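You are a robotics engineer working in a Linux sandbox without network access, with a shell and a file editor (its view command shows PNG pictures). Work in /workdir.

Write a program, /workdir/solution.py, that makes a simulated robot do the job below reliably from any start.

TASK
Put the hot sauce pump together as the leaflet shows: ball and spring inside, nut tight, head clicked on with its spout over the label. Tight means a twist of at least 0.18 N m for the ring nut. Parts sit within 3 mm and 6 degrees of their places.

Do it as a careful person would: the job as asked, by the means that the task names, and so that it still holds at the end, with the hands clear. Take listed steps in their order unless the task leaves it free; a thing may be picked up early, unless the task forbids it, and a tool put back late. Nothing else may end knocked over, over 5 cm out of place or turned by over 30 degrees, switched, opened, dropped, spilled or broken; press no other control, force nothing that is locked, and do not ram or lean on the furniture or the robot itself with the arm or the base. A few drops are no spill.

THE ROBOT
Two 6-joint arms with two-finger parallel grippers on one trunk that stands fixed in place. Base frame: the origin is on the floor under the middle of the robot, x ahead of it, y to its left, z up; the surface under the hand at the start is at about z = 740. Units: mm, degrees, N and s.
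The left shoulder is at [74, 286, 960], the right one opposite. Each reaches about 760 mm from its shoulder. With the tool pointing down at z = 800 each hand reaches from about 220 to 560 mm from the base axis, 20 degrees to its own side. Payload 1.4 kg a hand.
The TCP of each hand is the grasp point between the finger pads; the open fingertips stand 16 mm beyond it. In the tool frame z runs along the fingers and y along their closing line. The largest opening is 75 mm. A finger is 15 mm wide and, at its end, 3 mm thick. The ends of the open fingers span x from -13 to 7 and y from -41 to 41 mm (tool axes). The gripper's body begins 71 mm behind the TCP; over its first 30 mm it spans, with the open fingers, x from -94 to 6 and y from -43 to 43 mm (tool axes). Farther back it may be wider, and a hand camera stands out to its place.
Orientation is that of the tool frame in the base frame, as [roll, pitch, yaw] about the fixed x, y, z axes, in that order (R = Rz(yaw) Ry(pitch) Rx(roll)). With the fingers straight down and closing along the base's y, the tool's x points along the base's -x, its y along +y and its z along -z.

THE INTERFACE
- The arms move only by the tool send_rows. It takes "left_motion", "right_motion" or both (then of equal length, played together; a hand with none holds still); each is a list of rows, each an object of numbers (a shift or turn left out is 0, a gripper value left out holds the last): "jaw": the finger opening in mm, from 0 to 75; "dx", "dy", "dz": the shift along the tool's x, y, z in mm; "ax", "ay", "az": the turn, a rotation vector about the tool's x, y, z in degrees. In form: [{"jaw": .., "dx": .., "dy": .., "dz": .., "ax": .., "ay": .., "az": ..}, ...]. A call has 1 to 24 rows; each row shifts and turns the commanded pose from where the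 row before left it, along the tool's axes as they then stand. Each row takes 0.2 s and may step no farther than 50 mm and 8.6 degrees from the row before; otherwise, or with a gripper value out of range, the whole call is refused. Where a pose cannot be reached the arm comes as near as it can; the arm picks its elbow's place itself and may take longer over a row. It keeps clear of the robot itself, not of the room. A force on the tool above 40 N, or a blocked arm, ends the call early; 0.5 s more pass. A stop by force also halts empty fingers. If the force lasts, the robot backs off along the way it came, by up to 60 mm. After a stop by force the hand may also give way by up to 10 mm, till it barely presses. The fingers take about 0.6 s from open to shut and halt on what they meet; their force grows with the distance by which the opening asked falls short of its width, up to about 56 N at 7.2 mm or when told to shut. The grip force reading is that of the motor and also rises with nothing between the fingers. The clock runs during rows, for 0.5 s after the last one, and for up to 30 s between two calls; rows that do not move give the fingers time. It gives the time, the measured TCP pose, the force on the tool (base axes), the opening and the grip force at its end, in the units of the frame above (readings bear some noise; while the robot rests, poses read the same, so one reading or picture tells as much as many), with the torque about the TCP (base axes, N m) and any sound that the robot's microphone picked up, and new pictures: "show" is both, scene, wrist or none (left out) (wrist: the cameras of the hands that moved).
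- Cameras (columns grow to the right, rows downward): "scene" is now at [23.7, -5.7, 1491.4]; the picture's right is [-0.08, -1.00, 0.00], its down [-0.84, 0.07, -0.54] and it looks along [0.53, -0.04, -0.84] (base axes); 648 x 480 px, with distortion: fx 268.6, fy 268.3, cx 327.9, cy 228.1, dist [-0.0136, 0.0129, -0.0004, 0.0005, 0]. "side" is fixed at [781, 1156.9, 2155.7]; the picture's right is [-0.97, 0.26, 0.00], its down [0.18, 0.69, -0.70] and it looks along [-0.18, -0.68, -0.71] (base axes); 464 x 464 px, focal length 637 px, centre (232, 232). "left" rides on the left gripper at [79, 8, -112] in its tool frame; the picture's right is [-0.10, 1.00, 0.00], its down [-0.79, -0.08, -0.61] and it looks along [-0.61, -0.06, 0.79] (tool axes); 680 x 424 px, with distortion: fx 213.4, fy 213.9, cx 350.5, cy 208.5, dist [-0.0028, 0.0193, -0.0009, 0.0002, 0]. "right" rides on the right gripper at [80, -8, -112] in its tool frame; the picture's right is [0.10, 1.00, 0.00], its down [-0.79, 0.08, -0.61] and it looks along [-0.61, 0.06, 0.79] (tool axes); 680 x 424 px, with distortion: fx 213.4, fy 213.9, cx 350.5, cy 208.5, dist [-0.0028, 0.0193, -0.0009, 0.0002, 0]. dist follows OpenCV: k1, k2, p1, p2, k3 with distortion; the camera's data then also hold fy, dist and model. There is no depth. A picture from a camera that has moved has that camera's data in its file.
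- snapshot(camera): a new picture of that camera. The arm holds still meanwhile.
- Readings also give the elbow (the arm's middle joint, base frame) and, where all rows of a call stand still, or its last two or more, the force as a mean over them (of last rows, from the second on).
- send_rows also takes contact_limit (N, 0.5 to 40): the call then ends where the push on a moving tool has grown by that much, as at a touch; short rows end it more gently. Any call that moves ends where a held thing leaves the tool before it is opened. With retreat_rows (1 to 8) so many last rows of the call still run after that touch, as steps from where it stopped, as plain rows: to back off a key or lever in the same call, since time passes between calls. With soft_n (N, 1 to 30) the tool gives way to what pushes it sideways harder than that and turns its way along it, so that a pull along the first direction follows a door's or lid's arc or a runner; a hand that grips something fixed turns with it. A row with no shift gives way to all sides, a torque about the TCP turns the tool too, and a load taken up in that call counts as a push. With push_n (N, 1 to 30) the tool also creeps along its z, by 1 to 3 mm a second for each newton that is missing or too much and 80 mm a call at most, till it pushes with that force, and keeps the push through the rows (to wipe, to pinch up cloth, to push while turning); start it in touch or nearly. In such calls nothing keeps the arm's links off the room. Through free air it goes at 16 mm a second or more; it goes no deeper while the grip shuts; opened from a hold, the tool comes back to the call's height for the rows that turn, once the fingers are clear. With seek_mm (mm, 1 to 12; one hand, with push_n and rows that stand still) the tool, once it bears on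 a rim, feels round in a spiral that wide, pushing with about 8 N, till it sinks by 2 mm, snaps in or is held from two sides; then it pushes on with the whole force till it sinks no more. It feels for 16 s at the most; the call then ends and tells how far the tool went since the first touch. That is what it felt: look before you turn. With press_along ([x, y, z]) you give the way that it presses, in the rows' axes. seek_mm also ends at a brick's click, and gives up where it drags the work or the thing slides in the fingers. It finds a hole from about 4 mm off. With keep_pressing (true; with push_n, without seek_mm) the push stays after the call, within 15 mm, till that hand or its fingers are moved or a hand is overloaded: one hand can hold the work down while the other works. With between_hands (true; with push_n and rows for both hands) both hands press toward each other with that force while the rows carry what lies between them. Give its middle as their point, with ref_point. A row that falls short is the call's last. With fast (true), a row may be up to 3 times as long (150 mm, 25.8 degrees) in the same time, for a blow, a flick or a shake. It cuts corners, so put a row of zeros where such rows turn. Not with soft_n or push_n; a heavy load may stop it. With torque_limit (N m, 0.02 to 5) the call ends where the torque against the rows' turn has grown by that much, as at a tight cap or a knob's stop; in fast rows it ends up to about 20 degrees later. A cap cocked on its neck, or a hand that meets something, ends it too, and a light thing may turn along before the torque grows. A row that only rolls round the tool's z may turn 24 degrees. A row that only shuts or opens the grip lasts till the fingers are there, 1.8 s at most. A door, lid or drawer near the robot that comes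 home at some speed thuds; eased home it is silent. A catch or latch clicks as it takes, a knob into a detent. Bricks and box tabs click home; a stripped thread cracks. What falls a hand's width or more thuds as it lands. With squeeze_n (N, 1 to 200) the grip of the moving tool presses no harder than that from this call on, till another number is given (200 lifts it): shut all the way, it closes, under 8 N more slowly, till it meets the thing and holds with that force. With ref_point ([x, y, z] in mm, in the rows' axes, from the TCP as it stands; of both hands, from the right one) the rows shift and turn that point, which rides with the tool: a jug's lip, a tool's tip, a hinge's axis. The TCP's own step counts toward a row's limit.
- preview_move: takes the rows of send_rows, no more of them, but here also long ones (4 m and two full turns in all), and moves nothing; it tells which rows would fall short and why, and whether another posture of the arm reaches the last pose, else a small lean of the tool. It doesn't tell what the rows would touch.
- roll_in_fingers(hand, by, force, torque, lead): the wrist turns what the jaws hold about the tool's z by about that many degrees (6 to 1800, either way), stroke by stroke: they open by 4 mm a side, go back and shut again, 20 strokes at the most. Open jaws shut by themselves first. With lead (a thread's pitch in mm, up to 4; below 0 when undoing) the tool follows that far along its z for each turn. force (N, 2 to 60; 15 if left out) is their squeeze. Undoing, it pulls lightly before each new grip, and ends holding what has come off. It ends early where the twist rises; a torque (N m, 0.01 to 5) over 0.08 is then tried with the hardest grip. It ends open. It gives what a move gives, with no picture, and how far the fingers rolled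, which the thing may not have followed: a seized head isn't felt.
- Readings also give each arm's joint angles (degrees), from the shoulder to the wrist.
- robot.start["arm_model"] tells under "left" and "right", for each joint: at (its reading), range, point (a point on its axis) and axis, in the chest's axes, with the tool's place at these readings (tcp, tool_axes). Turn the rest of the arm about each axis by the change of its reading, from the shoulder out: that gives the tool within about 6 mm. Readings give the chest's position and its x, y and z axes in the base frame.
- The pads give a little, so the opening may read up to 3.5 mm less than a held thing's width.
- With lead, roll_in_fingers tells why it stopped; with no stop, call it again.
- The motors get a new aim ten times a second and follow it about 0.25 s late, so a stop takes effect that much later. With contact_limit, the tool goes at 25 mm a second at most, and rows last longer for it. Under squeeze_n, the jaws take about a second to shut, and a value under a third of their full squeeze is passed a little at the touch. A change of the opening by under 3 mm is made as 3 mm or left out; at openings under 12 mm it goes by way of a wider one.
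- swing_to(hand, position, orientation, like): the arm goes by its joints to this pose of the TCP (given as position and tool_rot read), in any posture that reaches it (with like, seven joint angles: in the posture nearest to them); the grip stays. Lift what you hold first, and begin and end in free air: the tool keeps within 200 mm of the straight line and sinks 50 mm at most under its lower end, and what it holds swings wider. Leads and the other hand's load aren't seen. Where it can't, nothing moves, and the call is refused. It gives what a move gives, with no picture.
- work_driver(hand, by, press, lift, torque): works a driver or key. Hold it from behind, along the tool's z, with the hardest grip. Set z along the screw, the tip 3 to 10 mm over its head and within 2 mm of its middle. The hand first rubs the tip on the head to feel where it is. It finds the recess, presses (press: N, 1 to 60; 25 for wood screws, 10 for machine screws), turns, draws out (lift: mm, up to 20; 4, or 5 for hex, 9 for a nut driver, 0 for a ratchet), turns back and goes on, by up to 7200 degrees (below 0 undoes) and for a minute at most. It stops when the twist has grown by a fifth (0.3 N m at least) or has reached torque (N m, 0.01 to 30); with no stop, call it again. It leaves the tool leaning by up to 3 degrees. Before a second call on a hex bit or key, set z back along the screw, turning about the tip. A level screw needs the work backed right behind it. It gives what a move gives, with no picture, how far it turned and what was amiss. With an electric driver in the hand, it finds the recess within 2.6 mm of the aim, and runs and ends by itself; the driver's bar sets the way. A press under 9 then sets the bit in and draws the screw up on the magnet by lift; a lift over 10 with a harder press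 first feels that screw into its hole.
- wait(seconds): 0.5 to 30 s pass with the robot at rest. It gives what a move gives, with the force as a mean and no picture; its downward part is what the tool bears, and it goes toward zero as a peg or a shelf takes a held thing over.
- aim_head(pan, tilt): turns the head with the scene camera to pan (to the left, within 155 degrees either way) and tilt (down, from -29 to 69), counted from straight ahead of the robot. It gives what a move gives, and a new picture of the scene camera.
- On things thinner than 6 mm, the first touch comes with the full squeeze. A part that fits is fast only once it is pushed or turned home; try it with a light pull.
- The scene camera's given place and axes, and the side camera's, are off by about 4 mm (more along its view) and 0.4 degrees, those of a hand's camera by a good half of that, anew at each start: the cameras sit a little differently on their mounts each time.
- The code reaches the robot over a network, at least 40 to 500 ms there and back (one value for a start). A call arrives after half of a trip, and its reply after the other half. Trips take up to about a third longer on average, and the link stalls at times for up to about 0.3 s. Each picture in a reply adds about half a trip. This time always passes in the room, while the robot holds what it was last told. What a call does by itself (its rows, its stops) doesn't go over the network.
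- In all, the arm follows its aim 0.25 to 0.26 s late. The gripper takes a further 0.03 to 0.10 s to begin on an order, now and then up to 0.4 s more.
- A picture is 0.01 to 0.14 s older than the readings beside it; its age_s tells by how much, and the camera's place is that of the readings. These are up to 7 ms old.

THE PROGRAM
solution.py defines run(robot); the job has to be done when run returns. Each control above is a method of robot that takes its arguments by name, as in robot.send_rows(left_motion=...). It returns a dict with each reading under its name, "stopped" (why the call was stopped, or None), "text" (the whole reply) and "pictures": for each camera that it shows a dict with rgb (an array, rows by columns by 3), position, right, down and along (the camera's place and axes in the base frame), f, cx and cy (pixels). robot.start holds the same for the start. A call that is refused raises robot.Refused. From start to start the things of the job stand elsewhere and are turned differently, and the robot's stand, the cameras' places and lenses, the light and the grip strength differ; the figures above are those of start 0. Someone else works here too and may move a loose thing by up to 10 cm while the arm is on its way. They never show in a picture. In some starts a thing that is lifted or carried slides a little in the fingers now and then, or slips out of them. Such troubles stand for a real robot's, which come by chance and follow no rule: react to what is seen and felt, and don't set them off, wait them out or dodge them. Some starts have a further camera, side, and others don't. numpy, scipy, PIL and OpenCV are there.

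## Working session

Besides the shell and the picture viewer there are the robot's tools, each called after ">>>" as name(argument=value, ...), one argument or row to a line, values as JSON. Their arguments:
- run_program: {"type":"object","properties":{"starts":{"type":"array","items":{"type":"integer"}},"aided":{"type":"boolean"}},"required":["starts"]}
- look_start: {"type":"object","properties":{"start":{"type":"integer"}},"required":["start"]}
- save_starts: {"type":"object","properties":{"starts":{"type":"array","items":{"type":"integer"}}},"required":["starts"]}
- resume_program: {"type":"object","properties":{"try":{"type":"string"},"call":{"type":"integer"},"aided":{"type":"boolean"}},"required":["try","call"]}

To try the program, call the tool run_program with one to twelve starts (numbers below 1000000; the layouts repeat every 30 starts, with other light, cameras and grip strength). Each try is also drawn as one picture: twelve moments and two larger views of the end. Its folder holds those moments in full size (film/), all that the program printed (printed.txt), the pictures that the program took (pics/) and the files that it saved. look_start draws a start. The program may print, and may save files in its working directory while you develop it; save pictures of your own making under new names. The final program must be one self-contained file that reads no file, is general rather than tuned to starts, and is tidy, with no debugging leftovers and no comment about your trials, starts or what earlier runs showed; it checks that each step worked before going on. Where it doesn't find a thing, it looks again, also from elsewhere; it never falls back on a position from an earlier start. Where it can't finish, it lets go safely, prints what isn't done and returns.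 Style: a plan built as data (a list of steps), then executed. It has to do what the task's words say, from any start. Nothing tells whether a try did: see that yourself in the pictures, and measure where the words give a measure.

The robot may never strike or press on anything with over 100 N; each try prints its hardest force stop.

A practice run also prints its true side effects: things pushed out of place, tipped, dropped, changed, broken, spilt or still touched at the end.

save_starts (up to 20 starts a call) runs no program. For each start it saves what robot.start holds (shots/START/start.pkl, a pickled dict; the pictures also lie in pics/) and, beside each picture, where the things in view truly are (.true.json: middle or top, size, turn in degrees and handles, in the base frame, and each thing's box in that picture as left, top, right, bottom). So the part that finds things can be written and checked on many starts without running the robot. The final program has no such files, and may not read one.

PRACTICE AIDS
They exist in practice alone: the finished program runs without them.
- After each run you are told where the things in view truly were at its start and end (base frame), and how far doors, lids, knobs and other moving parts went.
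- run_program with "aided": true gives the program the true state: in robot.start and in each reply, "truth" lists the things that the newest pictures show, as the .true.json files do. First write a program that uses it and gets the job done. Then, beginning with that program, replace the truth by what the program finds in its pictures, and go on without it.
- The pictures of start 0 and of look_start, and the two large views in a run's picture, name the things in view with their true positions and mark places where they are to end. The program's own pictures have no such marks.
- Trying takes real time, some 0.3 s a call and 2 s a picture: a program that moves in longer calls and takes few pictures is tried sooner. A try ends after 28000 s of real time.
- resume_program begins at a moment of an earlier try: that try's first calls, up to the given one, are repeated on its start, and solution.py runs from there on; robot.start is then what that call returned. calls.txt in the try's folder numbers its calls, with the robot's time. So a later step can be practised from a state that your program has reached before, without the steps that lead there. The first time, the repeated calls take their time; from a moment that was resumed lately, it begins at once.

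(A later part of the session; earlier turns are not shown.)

View /workdir/v/a.png

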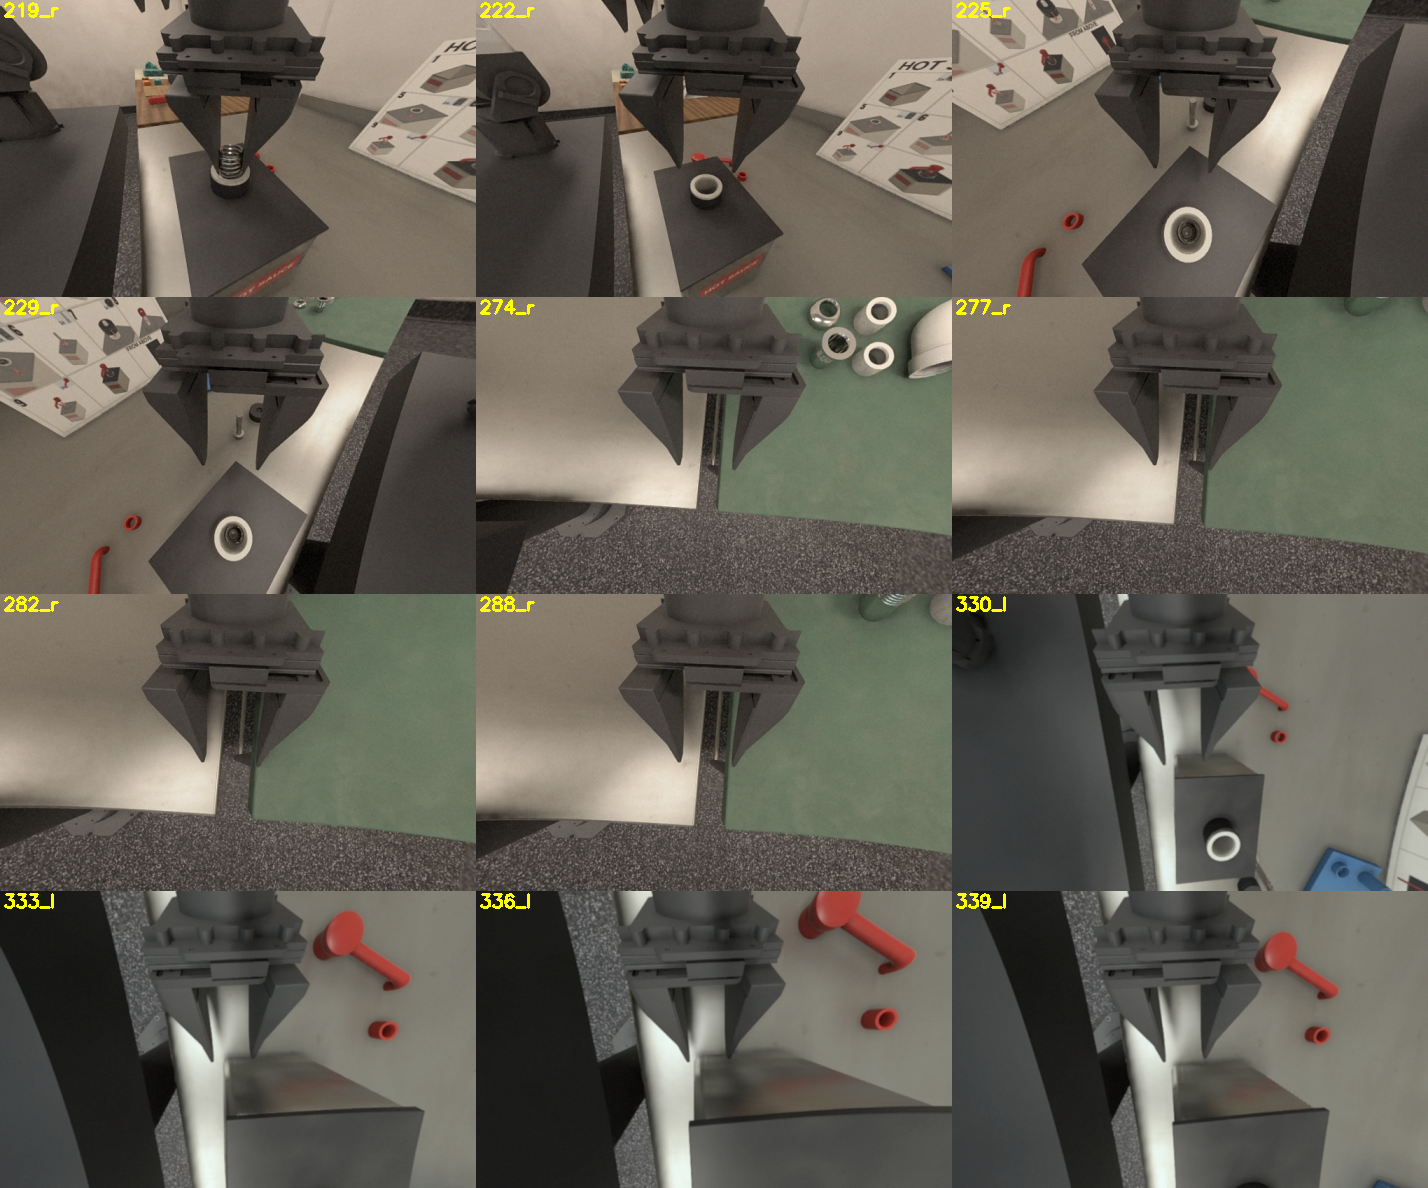

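```bash
cd /workdir && md5sum solution.py && wc -l solution.py src/* && cat src/m_assembly.py
```

```text
a6d27b0c675aff39ace4820aa785b6fd  solution.py
  2682 solution.py
    92 src/a_geometry.py
   260 src/b_solids.py
   134 src/c_kinematics.py
    99 src/d_parts.py
   205 src/e_view.py
   185 src/f_world.py
   146 src/g_rig.py
   414 src/h_plan.py
    70 src/i_eyes.py
   250 src/j_find.py
   186 src/k_scout.py
   250 src/l_handling.py
   349 src/m_assembly.py
    58 src/n_main.py
  5380 total
# --------------------------------------------------------------------------- putting the pump together

BLOCKED = 5.2           # a part that stays this far above its aim rests on something
JUST_RELEASED = (1.5, 1.5, 3.0, 1.5, 1.5, 3.0)
ON_THE_RIM = (2.5, 2.5, 2.5, 2.5, 2.5, 1.0)
LID_LEAN = 1.8          # a lid that leans more than this has an edge on the jar's rim
CLEAR_FIT = 0.48
SEATED = (0.6, 0.6, 0.3, 0.2, 0.2, 4.0)
# Parts whose outline is lost in the barrel: the radius and height of a ring in there that each of them lights up,
# and how bright that ring is then at least, against the barrel's wall.
INSIDE = {BALL: (3.0, 18.0, 0.4), SPRING: (11.5, 29.0, 0.54)}
NUT_TORQUE = 0.25
NUT_GUARD = 0.4
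NUT_PITCH = 3.0
NUT_SQUEEZE = 25.0
NUT_PRESS = 8.0
NUT_STROKE = 120.0
NUT_LAST_STROKE = 40.0
NUT_LEVELS = (25.0, 16.0)       # on the thread's start, and home
HEAD_PUSHES = (10, 16, 21, 25, 29, 33, 37, 44, 52, 60)
SPOUT_PLAY = 2.5
HEAD_LEANS = (1.8, 2.3, math.inf, math.inf)     # how far the head may lean at each look


@dataclass
class Fitting:
    """How a part goes to its place. Each level is a height of the part's foot in the frame of its base."""
    part: str
    base: str
    mouth: float            # the level at which it is lined up, just short of entering
    play: float             # how far off the axis it may be there
    way: tuple              # the levels that it has to get down to
    further: tuple          # levels that it is taken to if it goes freely; it drops the rest of the way
    seat: float
    guide: str = None       # the part on whose axis it is lined up, if that is not its base
    steepest: float = 20.0  # the tool's greatest tilt


class Worker(Handler):
    def __init__(self, robot):
        super().__init__(robot)
        self.released = np.zeros(3)     # how far off its seat's axis the latest part was let go
        self.entered = set()            # the parts that were last let go at their places
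        self.clicked = False

    def level(self, base, height, spin=0.0, guide=None):
        """The upright pose at a level, in line with the middle of the guide's top, turned from the jar by the spin."""
        world, guide = self.world, guide or base
        place = flat(carry(world.pose(guide), KINDS[guide].height * Z)) + (world.pose(base)[2, 3] + height) * Z
        return frame(place, on_table(world.pose(JAR))[:3, :3] @ turn(spin * Z))

    def fetch(self, fitting):
        """A move that takes a part to its place; where there is none, the part is first stood within easy reach."""
        name, last = fitting.part, (fitting.mouth, *fitting.way, *fitting.further)[-1]
        goals = [self.level(fitting.base, last, spin) for spin in np.arange(0, 360, KINDS[name].symmetry or 360)]

        def direct(pose):
            takings = self.planner.takings(name, pose, fitting.steepest)
            return self.planner.best_move(name, takings, goals, fitting.mouth - last + 20)

        for _ in range(6):
            self.locate_all()
            move = direct(self.world.pose(name))
            if move.hand:
                return move
            hands = [hand for hand in HANDS if reach_to(hand, goals[0][:3, 3]) < 450]
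            self.relay(name, hands or HANDS, onward=lambda pose: direct(pose).cost)
        raise Trouble(f"the {name} cannot be brought to the jar")

    def insert(self, fitting, move):
        """Line the held part up and lower it, trying again where it catches."""
        hand, name, root = move.hand, fitting.part, self.world.root(JAR)
        spin = turn_of(self.level(JAR, 0)[:3, :3].T @ move.goal()[:3, :3])[2]
        spin -= wrap(spin, KINDS[name].symmetry or 1)

        def goal(height):
            return self.level(fitting.base, height, spin, fitting.guide)

        def bring(height, **options):
            """Ease the part to a level; gives what it misses that by."""
            self.rig.ease(hand, self.tool_for(name, goal(height)), show="wrist", **options)
            if height >= fitting.mouth:
                self.rig.learn_sag(hand)
            self.eyes.study(hand, name if name in INSIDE else None)
            self.check_hold(hand, name)
            self.note("brought", height, self.miss(name, goal(height)))
            return self.miss(name, goal(height))

        def sinks(height):
            return bring(height, pace=1.5, shake=0.9, fade=6)[2] < BLOCKED

        def feels_in(height):
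            self.rig.feel_down(hand)
            self.eyes.look(hand)
            return sinks(height)

        for attempt in range(5):
            looks = 2 if attempt or name == LID else 1
            jar_seen = self.inspect(hand, name, self.tool_for(name, goal(fitting.mouth + 20)), looks)
            bring(fitting.mouth + 20, pace=10, fade=8)
            if not jar_seen and self.eyes.scores.get(root, 0) < GOOD_FIT:
                self.give_lost(root)
            for tries in range(8):
                miss = bring(fitting.mouth)
                if norm(miss[:2]) < fitting.play * (1 + 0.1 * tries) and abs(miss[2]) < 3:
                    break
            if all(sinks(height) or ((attempt or name == HEAD) and feels_in(height)) for height in fitting.way):
                all(map(sinks, fitting.further))
                return
            bring(fitting.mouth + 20, pace=3)
        raise Trouble(f"the {name} does not go in")

    def press_home(self, hand, fitting):
        """Press the held head down, harder and harder, until it clicks on."""
        rig, name, seat = self.rig, fitting.part, self.level(fitting.base, fitting.seat)
        tool = self.tool_for(name, seat)
        for push in HEAD_PUSHES:
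            try:
                rig.ease(hand, tool, shake=0.3, fade=4, force=-push * Z)
            except Trouble:
                rig.anchor(hand)
            self.note("pressed", push, rig.reply[hand + "_wrist_force"], rig.sounds)
            self.check_hold(hand, name)
            if "snap" in rig.sounds or "click" in rig.sounds:
                break
        else:
            self.settle(hand, moved(tool, 9 * Z), pace=2)
            if self.miss(name, self.level(fitting.base, fitting.seat))[2] > BLOCKED:
                raise Trouble(f"the {name} does not click on")
        self.clicked = True
        self.world.put(name, self.level(fitting.base, fitting.seat), JUST_RELEASED, fitting.base)
        rig.ease(hand, moved(tool, Z), fade=8)

    def install(self, fitting):
        """Take a part to its place and let go of it there."""
        name, world, move = fitting.part, self.world, self.fetch(fitting)
        self.note("fit", name, move.hand, move.cost, angle_between(move.grip[:3, 2], -Z))
        self.entered.discard(name)
        self.pick(name, move)
        self.rig.sounds = ""
        try:
            self.insert(fitting, move)
            if name == HEAD:
                self.press_home(move.hand, fitting)
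        except Trouble:
            off_axis = flat(self.miss(name, self.level(fitting.base, 0))) if fitting.base in world.known() else 99 * X
            if self.holds(move.hand) or norm(off_axis) > 12:
                self.planner.failed.append((move.hand, move.tool))
                raise
            print(f"The {name} slipped out over its place.")
        seat = self.level(fitting.base, fitting.seat)
        self.released = np.clip(flat(self.miss(name, seat)), -0.8, 0.8)
        self.entered.add(name)
        self.eyes.ignored |= {name} & set(INSIDE)
        self.let_go(move.hand, name, moved(seat, self.released), JUST_RELEASED, fitting.base)

    def shows_inside(self, name):
        """Look straight down the barrel; tells whether a part shows in it."""
        world, top, options = self.world, self.level(BARREL, 104)[:3, 3], []
        for hand in HANDS:
            axes = pointing(HEADINGS[:, None], (-10, -20)).reshape(-1, 3, 3)
            tools = frames(top + 140 * Z - axes @ world.nodes[camera_of(hand)].pose[:3, 3], axes)
            costs = self.planner.costs(hand, tools, 0, OPEN, self.planner.obstacles())
            options.append((costs.min() + 5 * self.is_parked(hand), hand, tools[costs.argmin()]))
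        cost, hand, tool = min(options, key=lambda option: option[0])
        if not np.isfinite(cost):
            return False
        self.go_to(hand, tool)
        view, barrel = self.eyes.view, world.seen_from(BARREL, camera_of(hand))[0]
        radius, height, least = INSIDE[name]
        ring, wall = (sampled(view.colour, view.pixels(carry(barrel, r * spokes(24) + z * Z))).mean()
                      for r, z in ((radius, height), (14.2, 70)))
        self.note("inside", name, ring / wall, wall)
        return ring > least * wall

    def is_amiss(self, fitting):
        miss = self.miss(fitting.part, self.level(fitting.base, fitting.seat))
        return norm(miss[:3]) > 6 or norm(miss[3:5]) > (LID_LEAN if fitting.part == LID else 7)

    def shows_outside(self, fitting):
        """Tell whether the latest picture shows a part on its seat, or else one of a few others shows it near that."""
        name = fitting.part
        if self.eyes.scores.get(name, 0) < GLIMPSE or self.is_amiss(fitting):
            self.world.loosen(name, JUST_RELEASED)
            for stop in self.best_outlooks(carry(self.world.pose(name), 45 * spokes(8) + KINDS[name].height * Z), 3):
                self.tour([stop])
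                if self.eyes.scores.get(name, 0) > GLIMPSE:
                    break
        return self.eyes.scores.get(name, 0) > GLIMPSE

    def shows_lid(self):
        """Look at the lid until two pictures show it well, and with that how it leans; tells whether any showed it."""
        scores = []
        self.world.loosen(LID, ON_THE_RIM)
        for stop in self.best_outlooks(carry(self.world.pose(JAR), RIM), 5):
            self.tour([stop])
            scores.append(self.eyes.scores.get(LID, 0))
            self.note("lid", scores[-1], self.miss(LID, self.level(JAR, 105)))
            if sum(score > CLEAR_FIT for score in scores) == 2:
                break
        return max(scores) > GOOD_FIT

    def confirm(self, fitting):
        """Make sure that a part is seen on its seat."""
        name, world = fitting.part, self.world
        seen = self.shows_lid() if name == LID else self.shows_inside(name) if name in INSIDE else self.shows_outside(fitting)
        amiss = self.is_amiss(fitting) and (name == LID or self.eyes.scores.get(name, 0) > CLEAR_FIT)
        self.note("confirm", name, seen, self.eyes.scores.get(name), self.miss(name, self.level(fitting.base, fitting.seat)))
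        self.eyes.ignored.discard(name)
        if not seen:
            self.lose(name)
            raise Trouble(f"the {name} does not show at its place")
        if amiss or (name == HEAD and not self.clicked):
            world.put(name, world.pose(name), JUST_RELEASED)
            raise Trouble(f"the {name} does not sit right")

    def fit(self, fitting):
        """Put a part in its place; one that was let go there and is nowhere else is in, even if it does not show.
        Once the lid is on, the jar and the parts are tracked by it."""
        name, world = fitting.part, self.world
        self.locate(world.root(JAR))
        if name not in self.entered or name in (LID, HEAD) or self.search(name):
            if world.nodes[name].parent != fitting.base:
                self.install(fitting)
            if name != HEAD or not self.clicked:
                self.confirm(fitting)
        if name == LID:
            jar = on_table(world.pose(LID))
            world.put(LID, moved(jar, fitting.seat * Z), ON_TABLE)
            world.put(JAR, jar, np.full(6, 0.01), LID)
        else:
            world.put(name, moved(self.level(fitting.base, fitting.seat), self.released), SEATED, fitting.base)
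        self.eyes.ignored |= {JAR, name} - {LID, BARREL, PLUNGER, HEAD}

    def stroke_nut(self, hand, degrees):
        """Turn the nut once, bearing down so that the lid stays in the jar; tells whether its twist stopped the hand."""
        rig, start, bound = self.rig, self.rig.target(hand), False
        steady = dict(pace=24, shake=0, fade=2)
        rig.set_jaw(hand, 0, squeeze_n=NUT_SQUEEZE)
        rig.ease(hand, start, force=-NUT_PRESS * Z, **steady)
        end = start @ frame(degrees * NUT_PITCH / 360 * Z, turn(degrees * Z))
        try:
            rig.ease(hand, end, force=-NUT_PRESS * Z, torque_limit=NUT_GUARD, **steady)
        except Trouble:
            bound = True
        turned = turn_of(inverse(start) @ self.world.pose(hand))[2]
        rig.ease(hand, rig.target(hand), **steady)
        self.release_nut(hand, turned)
        return bound

    def twist_nut(self, hand):
        """Try the full twist on the nut; tells whether it was reached."""
        reply = self.rig.take(self.rig.robot.roll_in_fingers(
            hand=hand, by=NUT_LAST_STROKE, force=NUT_SQUEEZE, torque=NUT_TORQUE, lead=NUT_PITCH))
        self.rig.lose_aim(hand)
        self.release_nut(hand, reply["fingers rolled"])
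        return "twist" in (reply["stopped"] or "")

    def release_nut(self, hand, turned):
        pose = self.world.nodes[NUT].pose
        pose[2, 3] = np.clip(pose[2, 3] - turned * NUT_PITCH / 360, NUT_LEVELS[1], NUT_LEVELS[0])
        self.note("turned", turned, pose[2, 3], self.rig.sounds)
        self.rig.set_jaw(hand, OPEN)
        self.rig.anchor(hand)

    def tighten(self):
        """Screw the nut down until its twist stops the fingers twice running; if it binds early, back it off."""
        rig, world, stops = self.rig, self.world, 0
        self.locate(LID)
        hand = min(HANDS, key=lambda hand: reach_to(hand, world.pose(NUT)[:3, 3]))
        heading = bearing(world.pose(NUT)[:3, 3] - SHOULDER[hand])

        def tool(stroke, above=0.0):
            return frame(carry(world.pose(NUT), (KINDS[NUT].height + above) * Z), pointing(heading + stroke / 2, 0))

        def centre(stroke):
            for _ in range(3):
                self.settle(hand, tool(stroke), pace=24)
                if self.eyes.scores.get(LID, 0) < GOOD_FIT:
                    self.withdraw(hand)
                    self.expect(hand, LID)
                elif norm(gap(world.pose(hand), tool(stroke))[:3]) < 2:
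                    break

        def degrees_to(level):
            return (world.nodes[NUT].pose[2, 3] - level) * 360 / NUT_PITCH

        rig.set_jaw(hand, OPEN)
        self.go_to(hand, tool(0, HOVER))
        self.expect(hand, LID)
        self.settle(hand, tool(0))
        for _ in range(25):
            stroke = min(degrees_to(NUT_LEVELS[1]) - NUT_LAST_STROKE / 2, NUT_STROKE)
            last = stops or stroke < 15
            centre(NUT_LAST_STROKE if last else stroke)
            stops = stops + 1 if (self.twist_nut(hand) if last else self.stroke_nut(hand, stroke)) else 0
            if stops == 2:
                break
        cocked = stops == 2 and degrees_to(NUT_LEVELS[1]) > 400
        for _ in range(cocked * (1 - math.floor(degrees_to(NUT_LEVELS[0]) / NUT_STROKE))):
            centre(-NUT_STROKE)
            self.stroke_nut(hand, -NUT_STROKE)
        centre(0)
        self.withdraw(hand)
        if cocked or stops < 2:
            raise Trouble("the nut binds early" if cocked else "the nut does not tighten")

    def look_across_spout(self, hand):
        """Look at the head from beside its spout; a view along the spout hides how that rises or falls."""
        head, camera = self.world.pose(HEAD), self.world.nodes[camera_of(hand)].pose[:3, 3]
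        axes = pointing(HEADINGS[::3, None], (-30, -15, 0, 15, 30)).reshape(-1, 3, 3)
        tools = frames(carry(head, (0, -35, 19)) - 65 * axes[:, :, 2], axes)
        sideways = np.abs(unit(axes @ (camera - 65 * Z)) @ head[:3, 0])
        costs = self.planner.costs(hand, tools, 0, OPEN, self.planner.obstacles()) - 100 * sideways
        if np.isfinite(costs.min()):
            self.go_to(hand, tools[costs.argmin()])

    def aim_spout(self):
        """Look at the head from two sides, and set it straight while it leans or its spout is not over the label."""
        rig, world = self.rig, self.world
        for lean in HEAD_LEANS:
            self.locate(LID)
            move = self.planner.best_move(HEAD, self.planner.takings(HEAD, world.pose(HEAD), 20), [self.level(HEAD, 0)], 0)
            if not move.hand:
                raise Trouble("neither hand can reach the head")
            world.loosen(HEAD, JUST_RELEASED)
            rig.set_jaw(move.hand, OPEN)
            self.look_across_spout(move.hand)
            self.go_to(move.hand, world.pose(HEAD) @ move.grip @ frame(-HOVER * Z))
            self.expect(move.hand, HEAD)
            height = world.nodes[HEAD].pose[2, 3]
            miss = self.miss(HEAD, self.level(LID, height))
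            self.note("spout", miss, height)
            if abs(miss[5]) < SPOUT_PLAY and norm(miss[3:5]) < lean:
                return
            self.close_on(HEAD, move)
            rig.ease(move.hand, self.level(LID, height) @ inverse(world.pose(HEAD)) @ world.pose(move.hand))
            self.let_go(move.hand, HEAD, self.level(LID, height), SEATED, LID)
        raise Trouble("the spout does not stay over the label")

    def clear_hands(self):
        for hand in HANDS:
            self.park(hand)

    def give_up(self):
        self.recover()
        self.clear_hands()
```

```bash
cd /workdir && cat src/k_scout.py && cat src/n_main.py
```

```text
# --------------------------------------------------------------------------- going round and searching

# Heading toward the middle, reach, height, tilt and roll of the tool for a first look over the table.
SURVEY = ((-25, 300, 1000, 2, 0), (-12, 430, 1000, 14, 15), (20, 440, 1000, 15, -10),
          (22, 260, 1000, -2, 0), (45, 420, 1000, 12, -35), (55, 330, 980, 0, 35))
OUTLOOKS = [(heading, reach, height, np.interp(reach, (300, 540), (0, 35)), roll) for heading, reach, height, roll in
            itertools.product(range(-45, 76, 15), range(220, 541, 80), (905, 990), (-55, 0, 55))]
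NEARBY = 170.0
SURE_FIT = 0.56
GOOD_RATING = 0.62
LEAST_RATING = 0.52


def outlook(hand, heading, reach, height, tilt, roll):
    m = MIRROR[hand]
    place = flat(SHOULDER[hand]) + reach * toward(m * heading) + height * Z
    return posture_for(hand, frame(place, pointing(m * heading, tilt) @ turn(m * roll * Z)))


class Scout:
    def __init__(self, robot):
        self.world = World()
        self.rig = Rig(robot, self.world)
        self.eyes = Eyes(self.rig, self.world)
        self.planner = Planner(self.world)
        self.finder = Finder(self.world)
        self.last_seen = {}

    def note(self, *things):
        pass

    def travel(self, hand, posture, **options):
        rig = self.rig
        if room_in_joints(posture) < -2:
            raise Trouble(f"the {hand} arm cannot reach that far")
        rig.trim[hand] = np.zeros(6)
        rig.play(hand, self.planner.route(hand, rig.goal[hand], posture, rig.width(hand)), **options)

    def is_parked(self, hand):
        return np.abs(self.rig.goal[hand] - PARKED).max() < 5

    def park(self, hand):
        if not self.is_parked(hand):
            self.travel(hand, PARKED)
            self.rig.anchor(hand)

    def go_to(self, hand, pose):
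        """Make way for a hand, take it to a pose and look from there."""
        self.park(other_hand(hand))
        self.travel(hand, posture_for(hand, pose))
        self.rig.anchor(hand)
        return self.settle(hand, pose, fade=8)

    def settle(self, hand, pose, **options):
        """Ease to a pose in free air and look from there."""
        self.rig.ease(hand, pose, show="wrist", **options)
        self.rig.learn_sag(hand)
        return self.eyes.study(hand)

    def tour(self, stops):
        """A picture from each of these hands and postures."""
        shots = []
        for hand, posture in sorted(stops, key=lambda stop: (stop[0], stop[1][0])):
            self.park(other_hand(hand))
            if self.rig.width(hand) < OPEN - 3:
                self.rig.set_jaw(hand, OPEN)
            self.travel(hand, posture, show="wrist")
            self.eyes.study(hand)
            shots.append(Shot(hand, self.world.joints[hand], self.eyes.view))
        return shots

    def visible(self, hand, tool, points):
        """Which of the points a hand's camera would show from a tool pose."""
        world = self.world
        camera = tool @ world.nodes[camera_of(hand)].pose
        seen = self.eyes.open_view[hand].shows(carry(inverse(camera), points))
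        for name in world.known():
            back = inverse(tool @ world.nodes[name].pose if name == world.held_by(hand) else world.pose(name))
            seen[seen] = KINDS[name].shape.depth(carry(back, camera[:3, 3]), carry(back, points[seen])) < 0.5
        return seen

    def best_outlooks(self, points, count):
        """Hands and postures that between them see the points from close by and from several sides."""
        world, obstacles, stops, sight = self.world, self.planner.obstacles(), [], []
        for hand in HANDS:
            postures = np.array([outlook(hand, *entry) for entry in OUTLOOKS])
            postures = postures[room_in_joints(postures) > 5]
            for posture in postures[self.planner.clearance(hand, postures, hand_spheres(OPEN), obstacles) > 28]:
                tool = tool_pose(hand, posture)
                distances = np.linalg.norm(points - carry(tool, world.nodes[camera_of(hand)].pose[:3, 3]), axis=1)
                stops.append((hand, posture))
                sight.append(self.visible(hand, tool, points) * np.minimum(230 / distances, 1) ** 2)
        chosen, sight, wanted = [], np.array(sight), np.ones(len(points))
        places = np.array([tool_pose(*stop)[:3, 3] for stop in stops])
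        for _ in range(count):
            best = (sight @ wanted).argmax()
            chosen.append(stops[best])
            wanted = wanted * (1 - 0.7 * sight[best])
            sight[np.linalg.norm(places - places[best], axis=1) < 70] *= 0.1
        return chosen

    def lose(self, name):
        """Note that a thing, with all that it carries, is not where it was thought to be."""
        world = self.world
        self.last_seen[name] = place = world.pose(name)[:3, 3]
        if name == world.root(JAR):
            top = max(world.pose(part)[2, 3] + KINDS[part].height for part in world.known() if world.root(part) == name)
            self.planner.shunned[name] = (Shape([Round(195, TABLE, top)]), frame(flat(place)), math.inf)
        world.forget(name)

    def doubt(self, name):
        """Note that a thing could not be taken where it seemed to be."""
        if self.world.nodes[name].parent is None:
            self.finder.misses[name].append(self.world.pose(name))
            self.lose(name)

    def search(self, name):
        """Unless a thing is known, look for it: round its last place, then all over the table. Tells if it is known."""
        world, shots = self.world, []
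        likely = self.last_seen.get(name, world.pose(BOARD)[:3, 3] if BOARD in world.known() else None)
        for middle, radius, count, least in ((likely, NEARBY, 5, GOOD_RATING), (TABLE * Z, math.inf, 14, LEAST_RATING)):
            if name not in world.known() and middle is not None:
                cells = GROUND[:170:10, ::10].reshape(-1, 3) + 20 * Z
                cells = cells[np.linalg.norm((cells - middle)[:, :2], axis=1) < 0.7 * radius]
                shots += self.tour(self.best_outlooks(cells, count)) if len(cells) else []
                self.identify(name, shots, middle, radius, least)
        return name in world.known()

    def locate(self, name):
        if not self.search(name):
            raise Trouble(f"the {name} is nowhere to be seen")

    def locate_all(self):
        """Find whatever is missing, so that nothing gets put on it or pushed into it."""
        for name, kind in KINDS.items():
            if kind.pinch:
                self.locate(name)

    def identify(self, name, shots, middle=TABLE * Z, radius=math.inf, least=LEAST_RATING):
        """Find a thing in the pictures; where they leave a doubt, closer ones are added to them."""
        found = self.finder.candidates(name, shots, middle, radius)
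        self.note("found", name, found)
        rivals = [other for other in found if other.rating() > found[0].rating() - 0.12][:3]
        if found and (found[0].score < SURE_FIT or any(distinct(name, found[0].pose, other.pose) for other in rivals)):
            places = np.array([carry(other.pose, KINDS[name].height / 2 * Z) for other in rivals])
            shots += self.tour(self.best_outlooks(places, 4))
            found = self.finder.candidates(name, shots, middle, radius)
            self.note("found", name, found)
        if found:
            best = found[0] if found[0].score > SURE_FIT else self.finder.reconsidered(name, found[:3], shots)
            self.note("best", name, best)
            if best.rating() > least:
                self.finder.accept(name, best, shots)
                self.planner.shunned.pop(name, None)
                if name == self.world.root(JAR):
                    self.find_label(shots)

    def find_label(self, shots):
        """Turn the jar's frame so that the label is on its -y side."""
        world, vote = self.world, self.finder.label_vote(shots)
        if abs(vote) < 0.1:
            sides = carry(world.pose(JAR), [(0, -85, 65), (0, 85, 65)])
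            vote = self.finder.label_vote(shots + self.tour(self.best_outlooks(sides, 4)))
        self.note("label vote", vote)
        if vote < 0:
            node = world.nodes[world.root(JAR)]
            node.pose = node.pose @ frame(axes=turn(180 * Z))

    def survey(self):
        rig = self.rig
        for hand in HANDS:
            rig.anchor(hand)
            rig.play(hand, spaced(hand, [rig.goal[hand], np.r_[PARKED[0], RAISED[1:]]]))
            self.park(hand)
        shots = self.tour([(hand, outlook(hand, *entry)) for hand in HANDS for entry in SURVEY])
        for name in KINDS:
            if name == LEAFLET:
                for guess in self.finder.guesses(name, shots, TABLE * Z, math.inf)[:1]:
                    self.world.put(name, guess.pose, ON_TABLE)
            elif name not in self.world.known():
                self.identify(name, shots)
        self.world.table = self.finder.table_corners(shots)
        self.note("table", self.world.table.tolist())
        self.locate_all()


# --------------------------------------------------------------------------- the job

ATTEMPTS = 10


@dataclass
class Step:
    what: str
    skill: callable
    fitting: Fitting = None


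PLAN = [
    Step("find the parts", Worker.survey),
    Step("bring the jar within reach", Worker.fetch_jar),
    Step("put the lid on the jar", Worker.fit,
         Fitting(LID, JAR, mouth=118, play=1.0, way=(106,), further=(), seat=105)),
    Step("put the barrel into the lid", Worker.fit,
         Fitting(BARREL, LID, mouth=35, play=1.2, way=(22, 9, -3, -16), further=(-35, -55), seat=-71)),
    Step("drop the ball into the barrel", Worker.fit,
         Fitting(BALL, BARREL, mouth=108, play=2.0, way=(), further=(), seat=11, steepest=30)),
    Step("put the spring into the barrel", Worker.fit,
         Fitting(SPRING, BARREL, mouth=109, play=1.0, way=(96,), further=(87,), seat=31)),
    Step("put the plunger into the barrel", Worker.fit,
         Fitting(PLUNGER, BARREL, mouth=109, play=0.7, way=(96, 84), further=(72,), seat=71)),
    Step("set the ring nut on the neck", Worker.fit,
         Fitting(NUT, LID, mouth=86, play=0.7, way=(70, 55, 38, 23), further=(), seat=25, guide=PLUNGER)),
    Step("tighten the ring nut", Worker.tighten),
    Step("put the portion collar over the rod", Worker.fit,
         Fitting(COLLAR, LID, mouth=86, play=0.8, way=(73, 56, 43), further=(37,), seat=37)),
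    Step("click the head on", Worker.fit,
         Fitting(HEAD, LID, mouth=86, play=0.6, way=(73,), further=(), seat=66, steepest=10)),
    Step("turn the spout over the label", Worker.aim_spout),
    Step("take the hands away", Worker.clear_hands),
]


def carry_out(worker, step):
    """Try a step until it works, recovering in between; tells whether it did."""
    for attempt in range(ATTEMPTS):
        try:
            if attempt:
                worker.recover()
            step.skill(worker, *[step.fitting] if step.fitting else [])
            return True
        except Exception as trouble:
            print(f"{step.what}: {trouble}")
    return False


def run(robot):
    worker = Worker(robot)
    for index, step in enumerate(PLAN):
        if not carry_out(worker, step):
            print("Not done: " + "; ".join(step.what for step in PLAN[index:]) + ".")
            carry_out(worker, Step("let go and take the hands away", Worker.give_up))
            return
    print("The pump is together.")
```

```bash
cd /workdir && ls; ls tries 2>/dev/null | tail -30; cat dev/ins2.py; cat dev/down.py; cat dev/rep.sh; cat src/i_eyes.py
```

```text
bak
build.sh
dev
final.sh
pics
runs
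shots
solution.py
src
start0
tab.py
v
exec(open('/workdir/dev/base.py').read())
data=pickle.load(open('/workdir/dev/inside.pkl','rb')); S={}
for d,part,pic,b in data:
    v=View(pic)
    ring=lambda r,z,im=v.colour,n=24:sampled(im,v.pixels(carry(b,r*spokes(n)+z*Z))).reshape(n,-1).mean(1)
    wall=ring(14.2,70).mean()
    st={'ball':ring(3,18).mean()/wall,'ring':ring(11.5,29).mean()/wall,'ring25':np.percentile(ring(11.5,29),25)/wall,
        'max':np.max([ring(11.5,z) for z in (20,25,29,34)],0).mean()/wall,
        'r/shoulder':ring(11.5,29).mean()/ring(14.2,40).mean(),'r/50':ring(11.5,29).mean()/ring(14.2,50).mean(),'r/ball':ring(11.5,29).mean()/ring(3,18).mean(),
        'r/ball22':ring(11.5,22).mean()/ring(3,18).mean(),'r/ball34':ring(11.5,34).mean()/ring(3,18).mean(),
        'step':ring(11.5,25).mean()/ring(11.5,60).mean(),'step2':ring(11.5,29).mean()/ring(11.5,55).mean(),'step3':ring(11.5,29).mean()/ring(11.5,65).mean(),'step4':ring(11.5,34).mean()/ring(11.5,65).mean()}
    for k,x in st.items(): S.setdefault(k,{}).setdefault(part,[]).append((float(x),d[-4:]))
for k,x in S.items():
    a,b=sorted(x[BALL]),sorted(x[SPRING])
    print('%-10s'%k,'no spring',' '.join('%.2f'%e[0] for e in a[:1]+a[-4:]),'| spring',' '.join('%.2f(%s)'%e for e in b[:4]),'%.2f'%b[-1][0],len(a),len(b))
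print([ (k,[round(e[0],2) for e in x[BALL]+x[SPRING] if e[1]=='1007']) for k,x in S.items()])
print(sorted(round(e[0],2) for e in S['ring'][BALL])); print(sorted(round(e[0],2) for e in S['ring'][SPRING]))
print(sorted(round(e[0],2) for e in S['ring25'][BALL])); print(sorted(round(e[0],2) for e in S['ring25'][SPRING]))
# pictures taken straight down the barrel: down.py run:start x y ...
import sys,glob,json,cv2,numpy as np
rows=[]
a=sys.argv[1:]
for r,x,y in zip(a[::3],a[1::3],a[2::3]):
    top=np.array([float(x),float(y),878.]); ims=[]
    for f in sorted(glob.glob('/workdir/runs/%s_start%s/pics/*.json'%tuple(r.split(':')))):
        if 'scene' in f or 'side' in f: continue
        c=json.load(open(f)); p=np.array(c['position'])
        if np.linalg.norm(p[:2]-top[:2])<32 and 105<p[2]-top[2]<175:
            v=top-p; u=np.array([v@c['right'],v@c['down']])/(v@c['along'])*c['f']+[c['cx'],c['cy']]
            im=cv2.imread(f[:-5]+'.png'); k=2.0
            M=np.array([[k,0,110-k*u[0]],[0,k,110-k*u[1]]]); im=cv2.warpAffine(im,M,(220,220),flags=cv2.INTER_CUBIC)
            im=(255*(im/255.)**.7).astype(np.uint8); cv2.putText(im,r+' '+f.split('/')[-1][:5],(3,14),0,.5,(0,255,255)); ims.append(im)
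    ims=ims[:7]
    rows.append(np.hstack(ims+[np.zeros((220,220,3),np.uint8)]*(7-len(ims))))
cv2.imwrite('/workdir/v/a.png',np.vstack(rows))
cd /workdir; date; for d in runs/$1_*; do echo "#### $d"; grep -E "TROUBLE|EXC|s\] spout|confirm lid|slipped|Not done" $d/out.txt | sed -E 's/; the commanded pose is now the measured one//; s/([0-9]\.[0-9][0-9])[0-9]+/\1/g' | cut -c1-190 | uniq -c | head -${N:-24}; tail -13 $d/out.txt | grep -E "head \[|ball \[" | paste -sd' '; done
# --------------------------------------------------------------------------- looking

TRACKING_RANGE = 430.0


class Eyes:
    def __init__(self, rig, world):
        self.rig, self.world = rig, world
        self.finger_fits = dict.fromkeys(HANDS, 0)
        self.view, self.scores, self.open_view = None, {}, {}
        self.ignored = {LEAFLET}
        for hand in HANDS:
            picture = rig.reply["pictures"][hand]
            axes = Rotation.from_matrix(np.c_[picture["right"], picture["down"], picture["along"]]).as_matrix()
            seat = inverse(rig.read_pose(hand)) @ frame(picture["position"], axes)
            world.put(camera_of(hand), world.pose(hand) @ seat, CAMERA_SEAT, hand)

    def develop(self, hand):
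        """The hand's picture in the latest reply, with its own gripper left out."""
        world, opening = self.world, self.rig.width(hand)
        view = View(self.rig.reply["pictures"][hand])
        if self.finger_fits[hand] < 4 and opening > 70:
            fit = world.fit(view, hand, hand, finger_outline(opening))
            if fit.score > 0.55:
                world.absorb(hand, hand, fit)
                self.finger_fits[hand] += 1
        view.cover([carry(inverse(world.nodes[camera_of(hand)].pose), hull) for hull in gripper_hulls(opening)])
        if opening > 70:
            self.open_view[hand] = view
        return view

    def study(self, hand, ignore=None):
        """Bring what is known up to date from the latest picture; gives the score of each thing that it should show."""
        world = self.world
        self.view, self.scores = self.develop(hand), {}
        for name in world.known():
            eye = inverse(world.seen_from(name, camera_of(hand))[0])[:3, 3]
            edge_on = name == JAR and eye[2] < KINDS[JAR].height + 20
            if name not in self.ignored and name != ignore and norm(eye) < TRACKING_RANGE and not edge_on:
                self.track(hand, name)
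        return self.scores

    def track(self, hand, name, closely=False):
        """Fit a thing where it is expected; if it is loose and fits badly there, also a little way off.
        A held thing looks the same in every picture, so its fit counts only when asked for or when it has slid."""
        world, parent = self.world, self.world.nodes[name].parent
        fit, news = world.fit(self.view, hand, name), closely or parent != hand
        if fit.edges is None or fit.edges.share < 0.2:
            return
        if (fit.score < 0.68 or fit.surprise > 3.5) and parent not in KINDS:
            strict = world.cov.copy()
            steepness = unit(world.pose(camera_of(hand))[:3, 3] - world.pose(name)[:3, 3])[2]
            world.slacken(name, 1.0 if parent else min(steepness / 0.55, 1.0) ** 2)
            if parent != hand and max(self.scores.values(), default=0) < 0.68:
                world.slacken(hand)
            shifted = world.fit(self.view, hand, name)
            turned = norm(gap(shifted.pose, world.seen_from(name, camera_of(hand))[0])[3:]) if parent == hand else 0.0
            if shifted.score > max(fit.score + (0.08 if fit.surprise < 3.5 else -0.02), np.interp(turned, (3, 12), (0.48, 0.62))):
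                fit, news = shifted, True
            else:
                world.cov = strict
        self.scores[name] = fit.score
        if news and fit.score > GOOD_FIT:
            world.absorb(hand, name, fit)

    def look(self, hand):
        self.rig.hold(hand, show="wrist")
        return self.study(hand)
```

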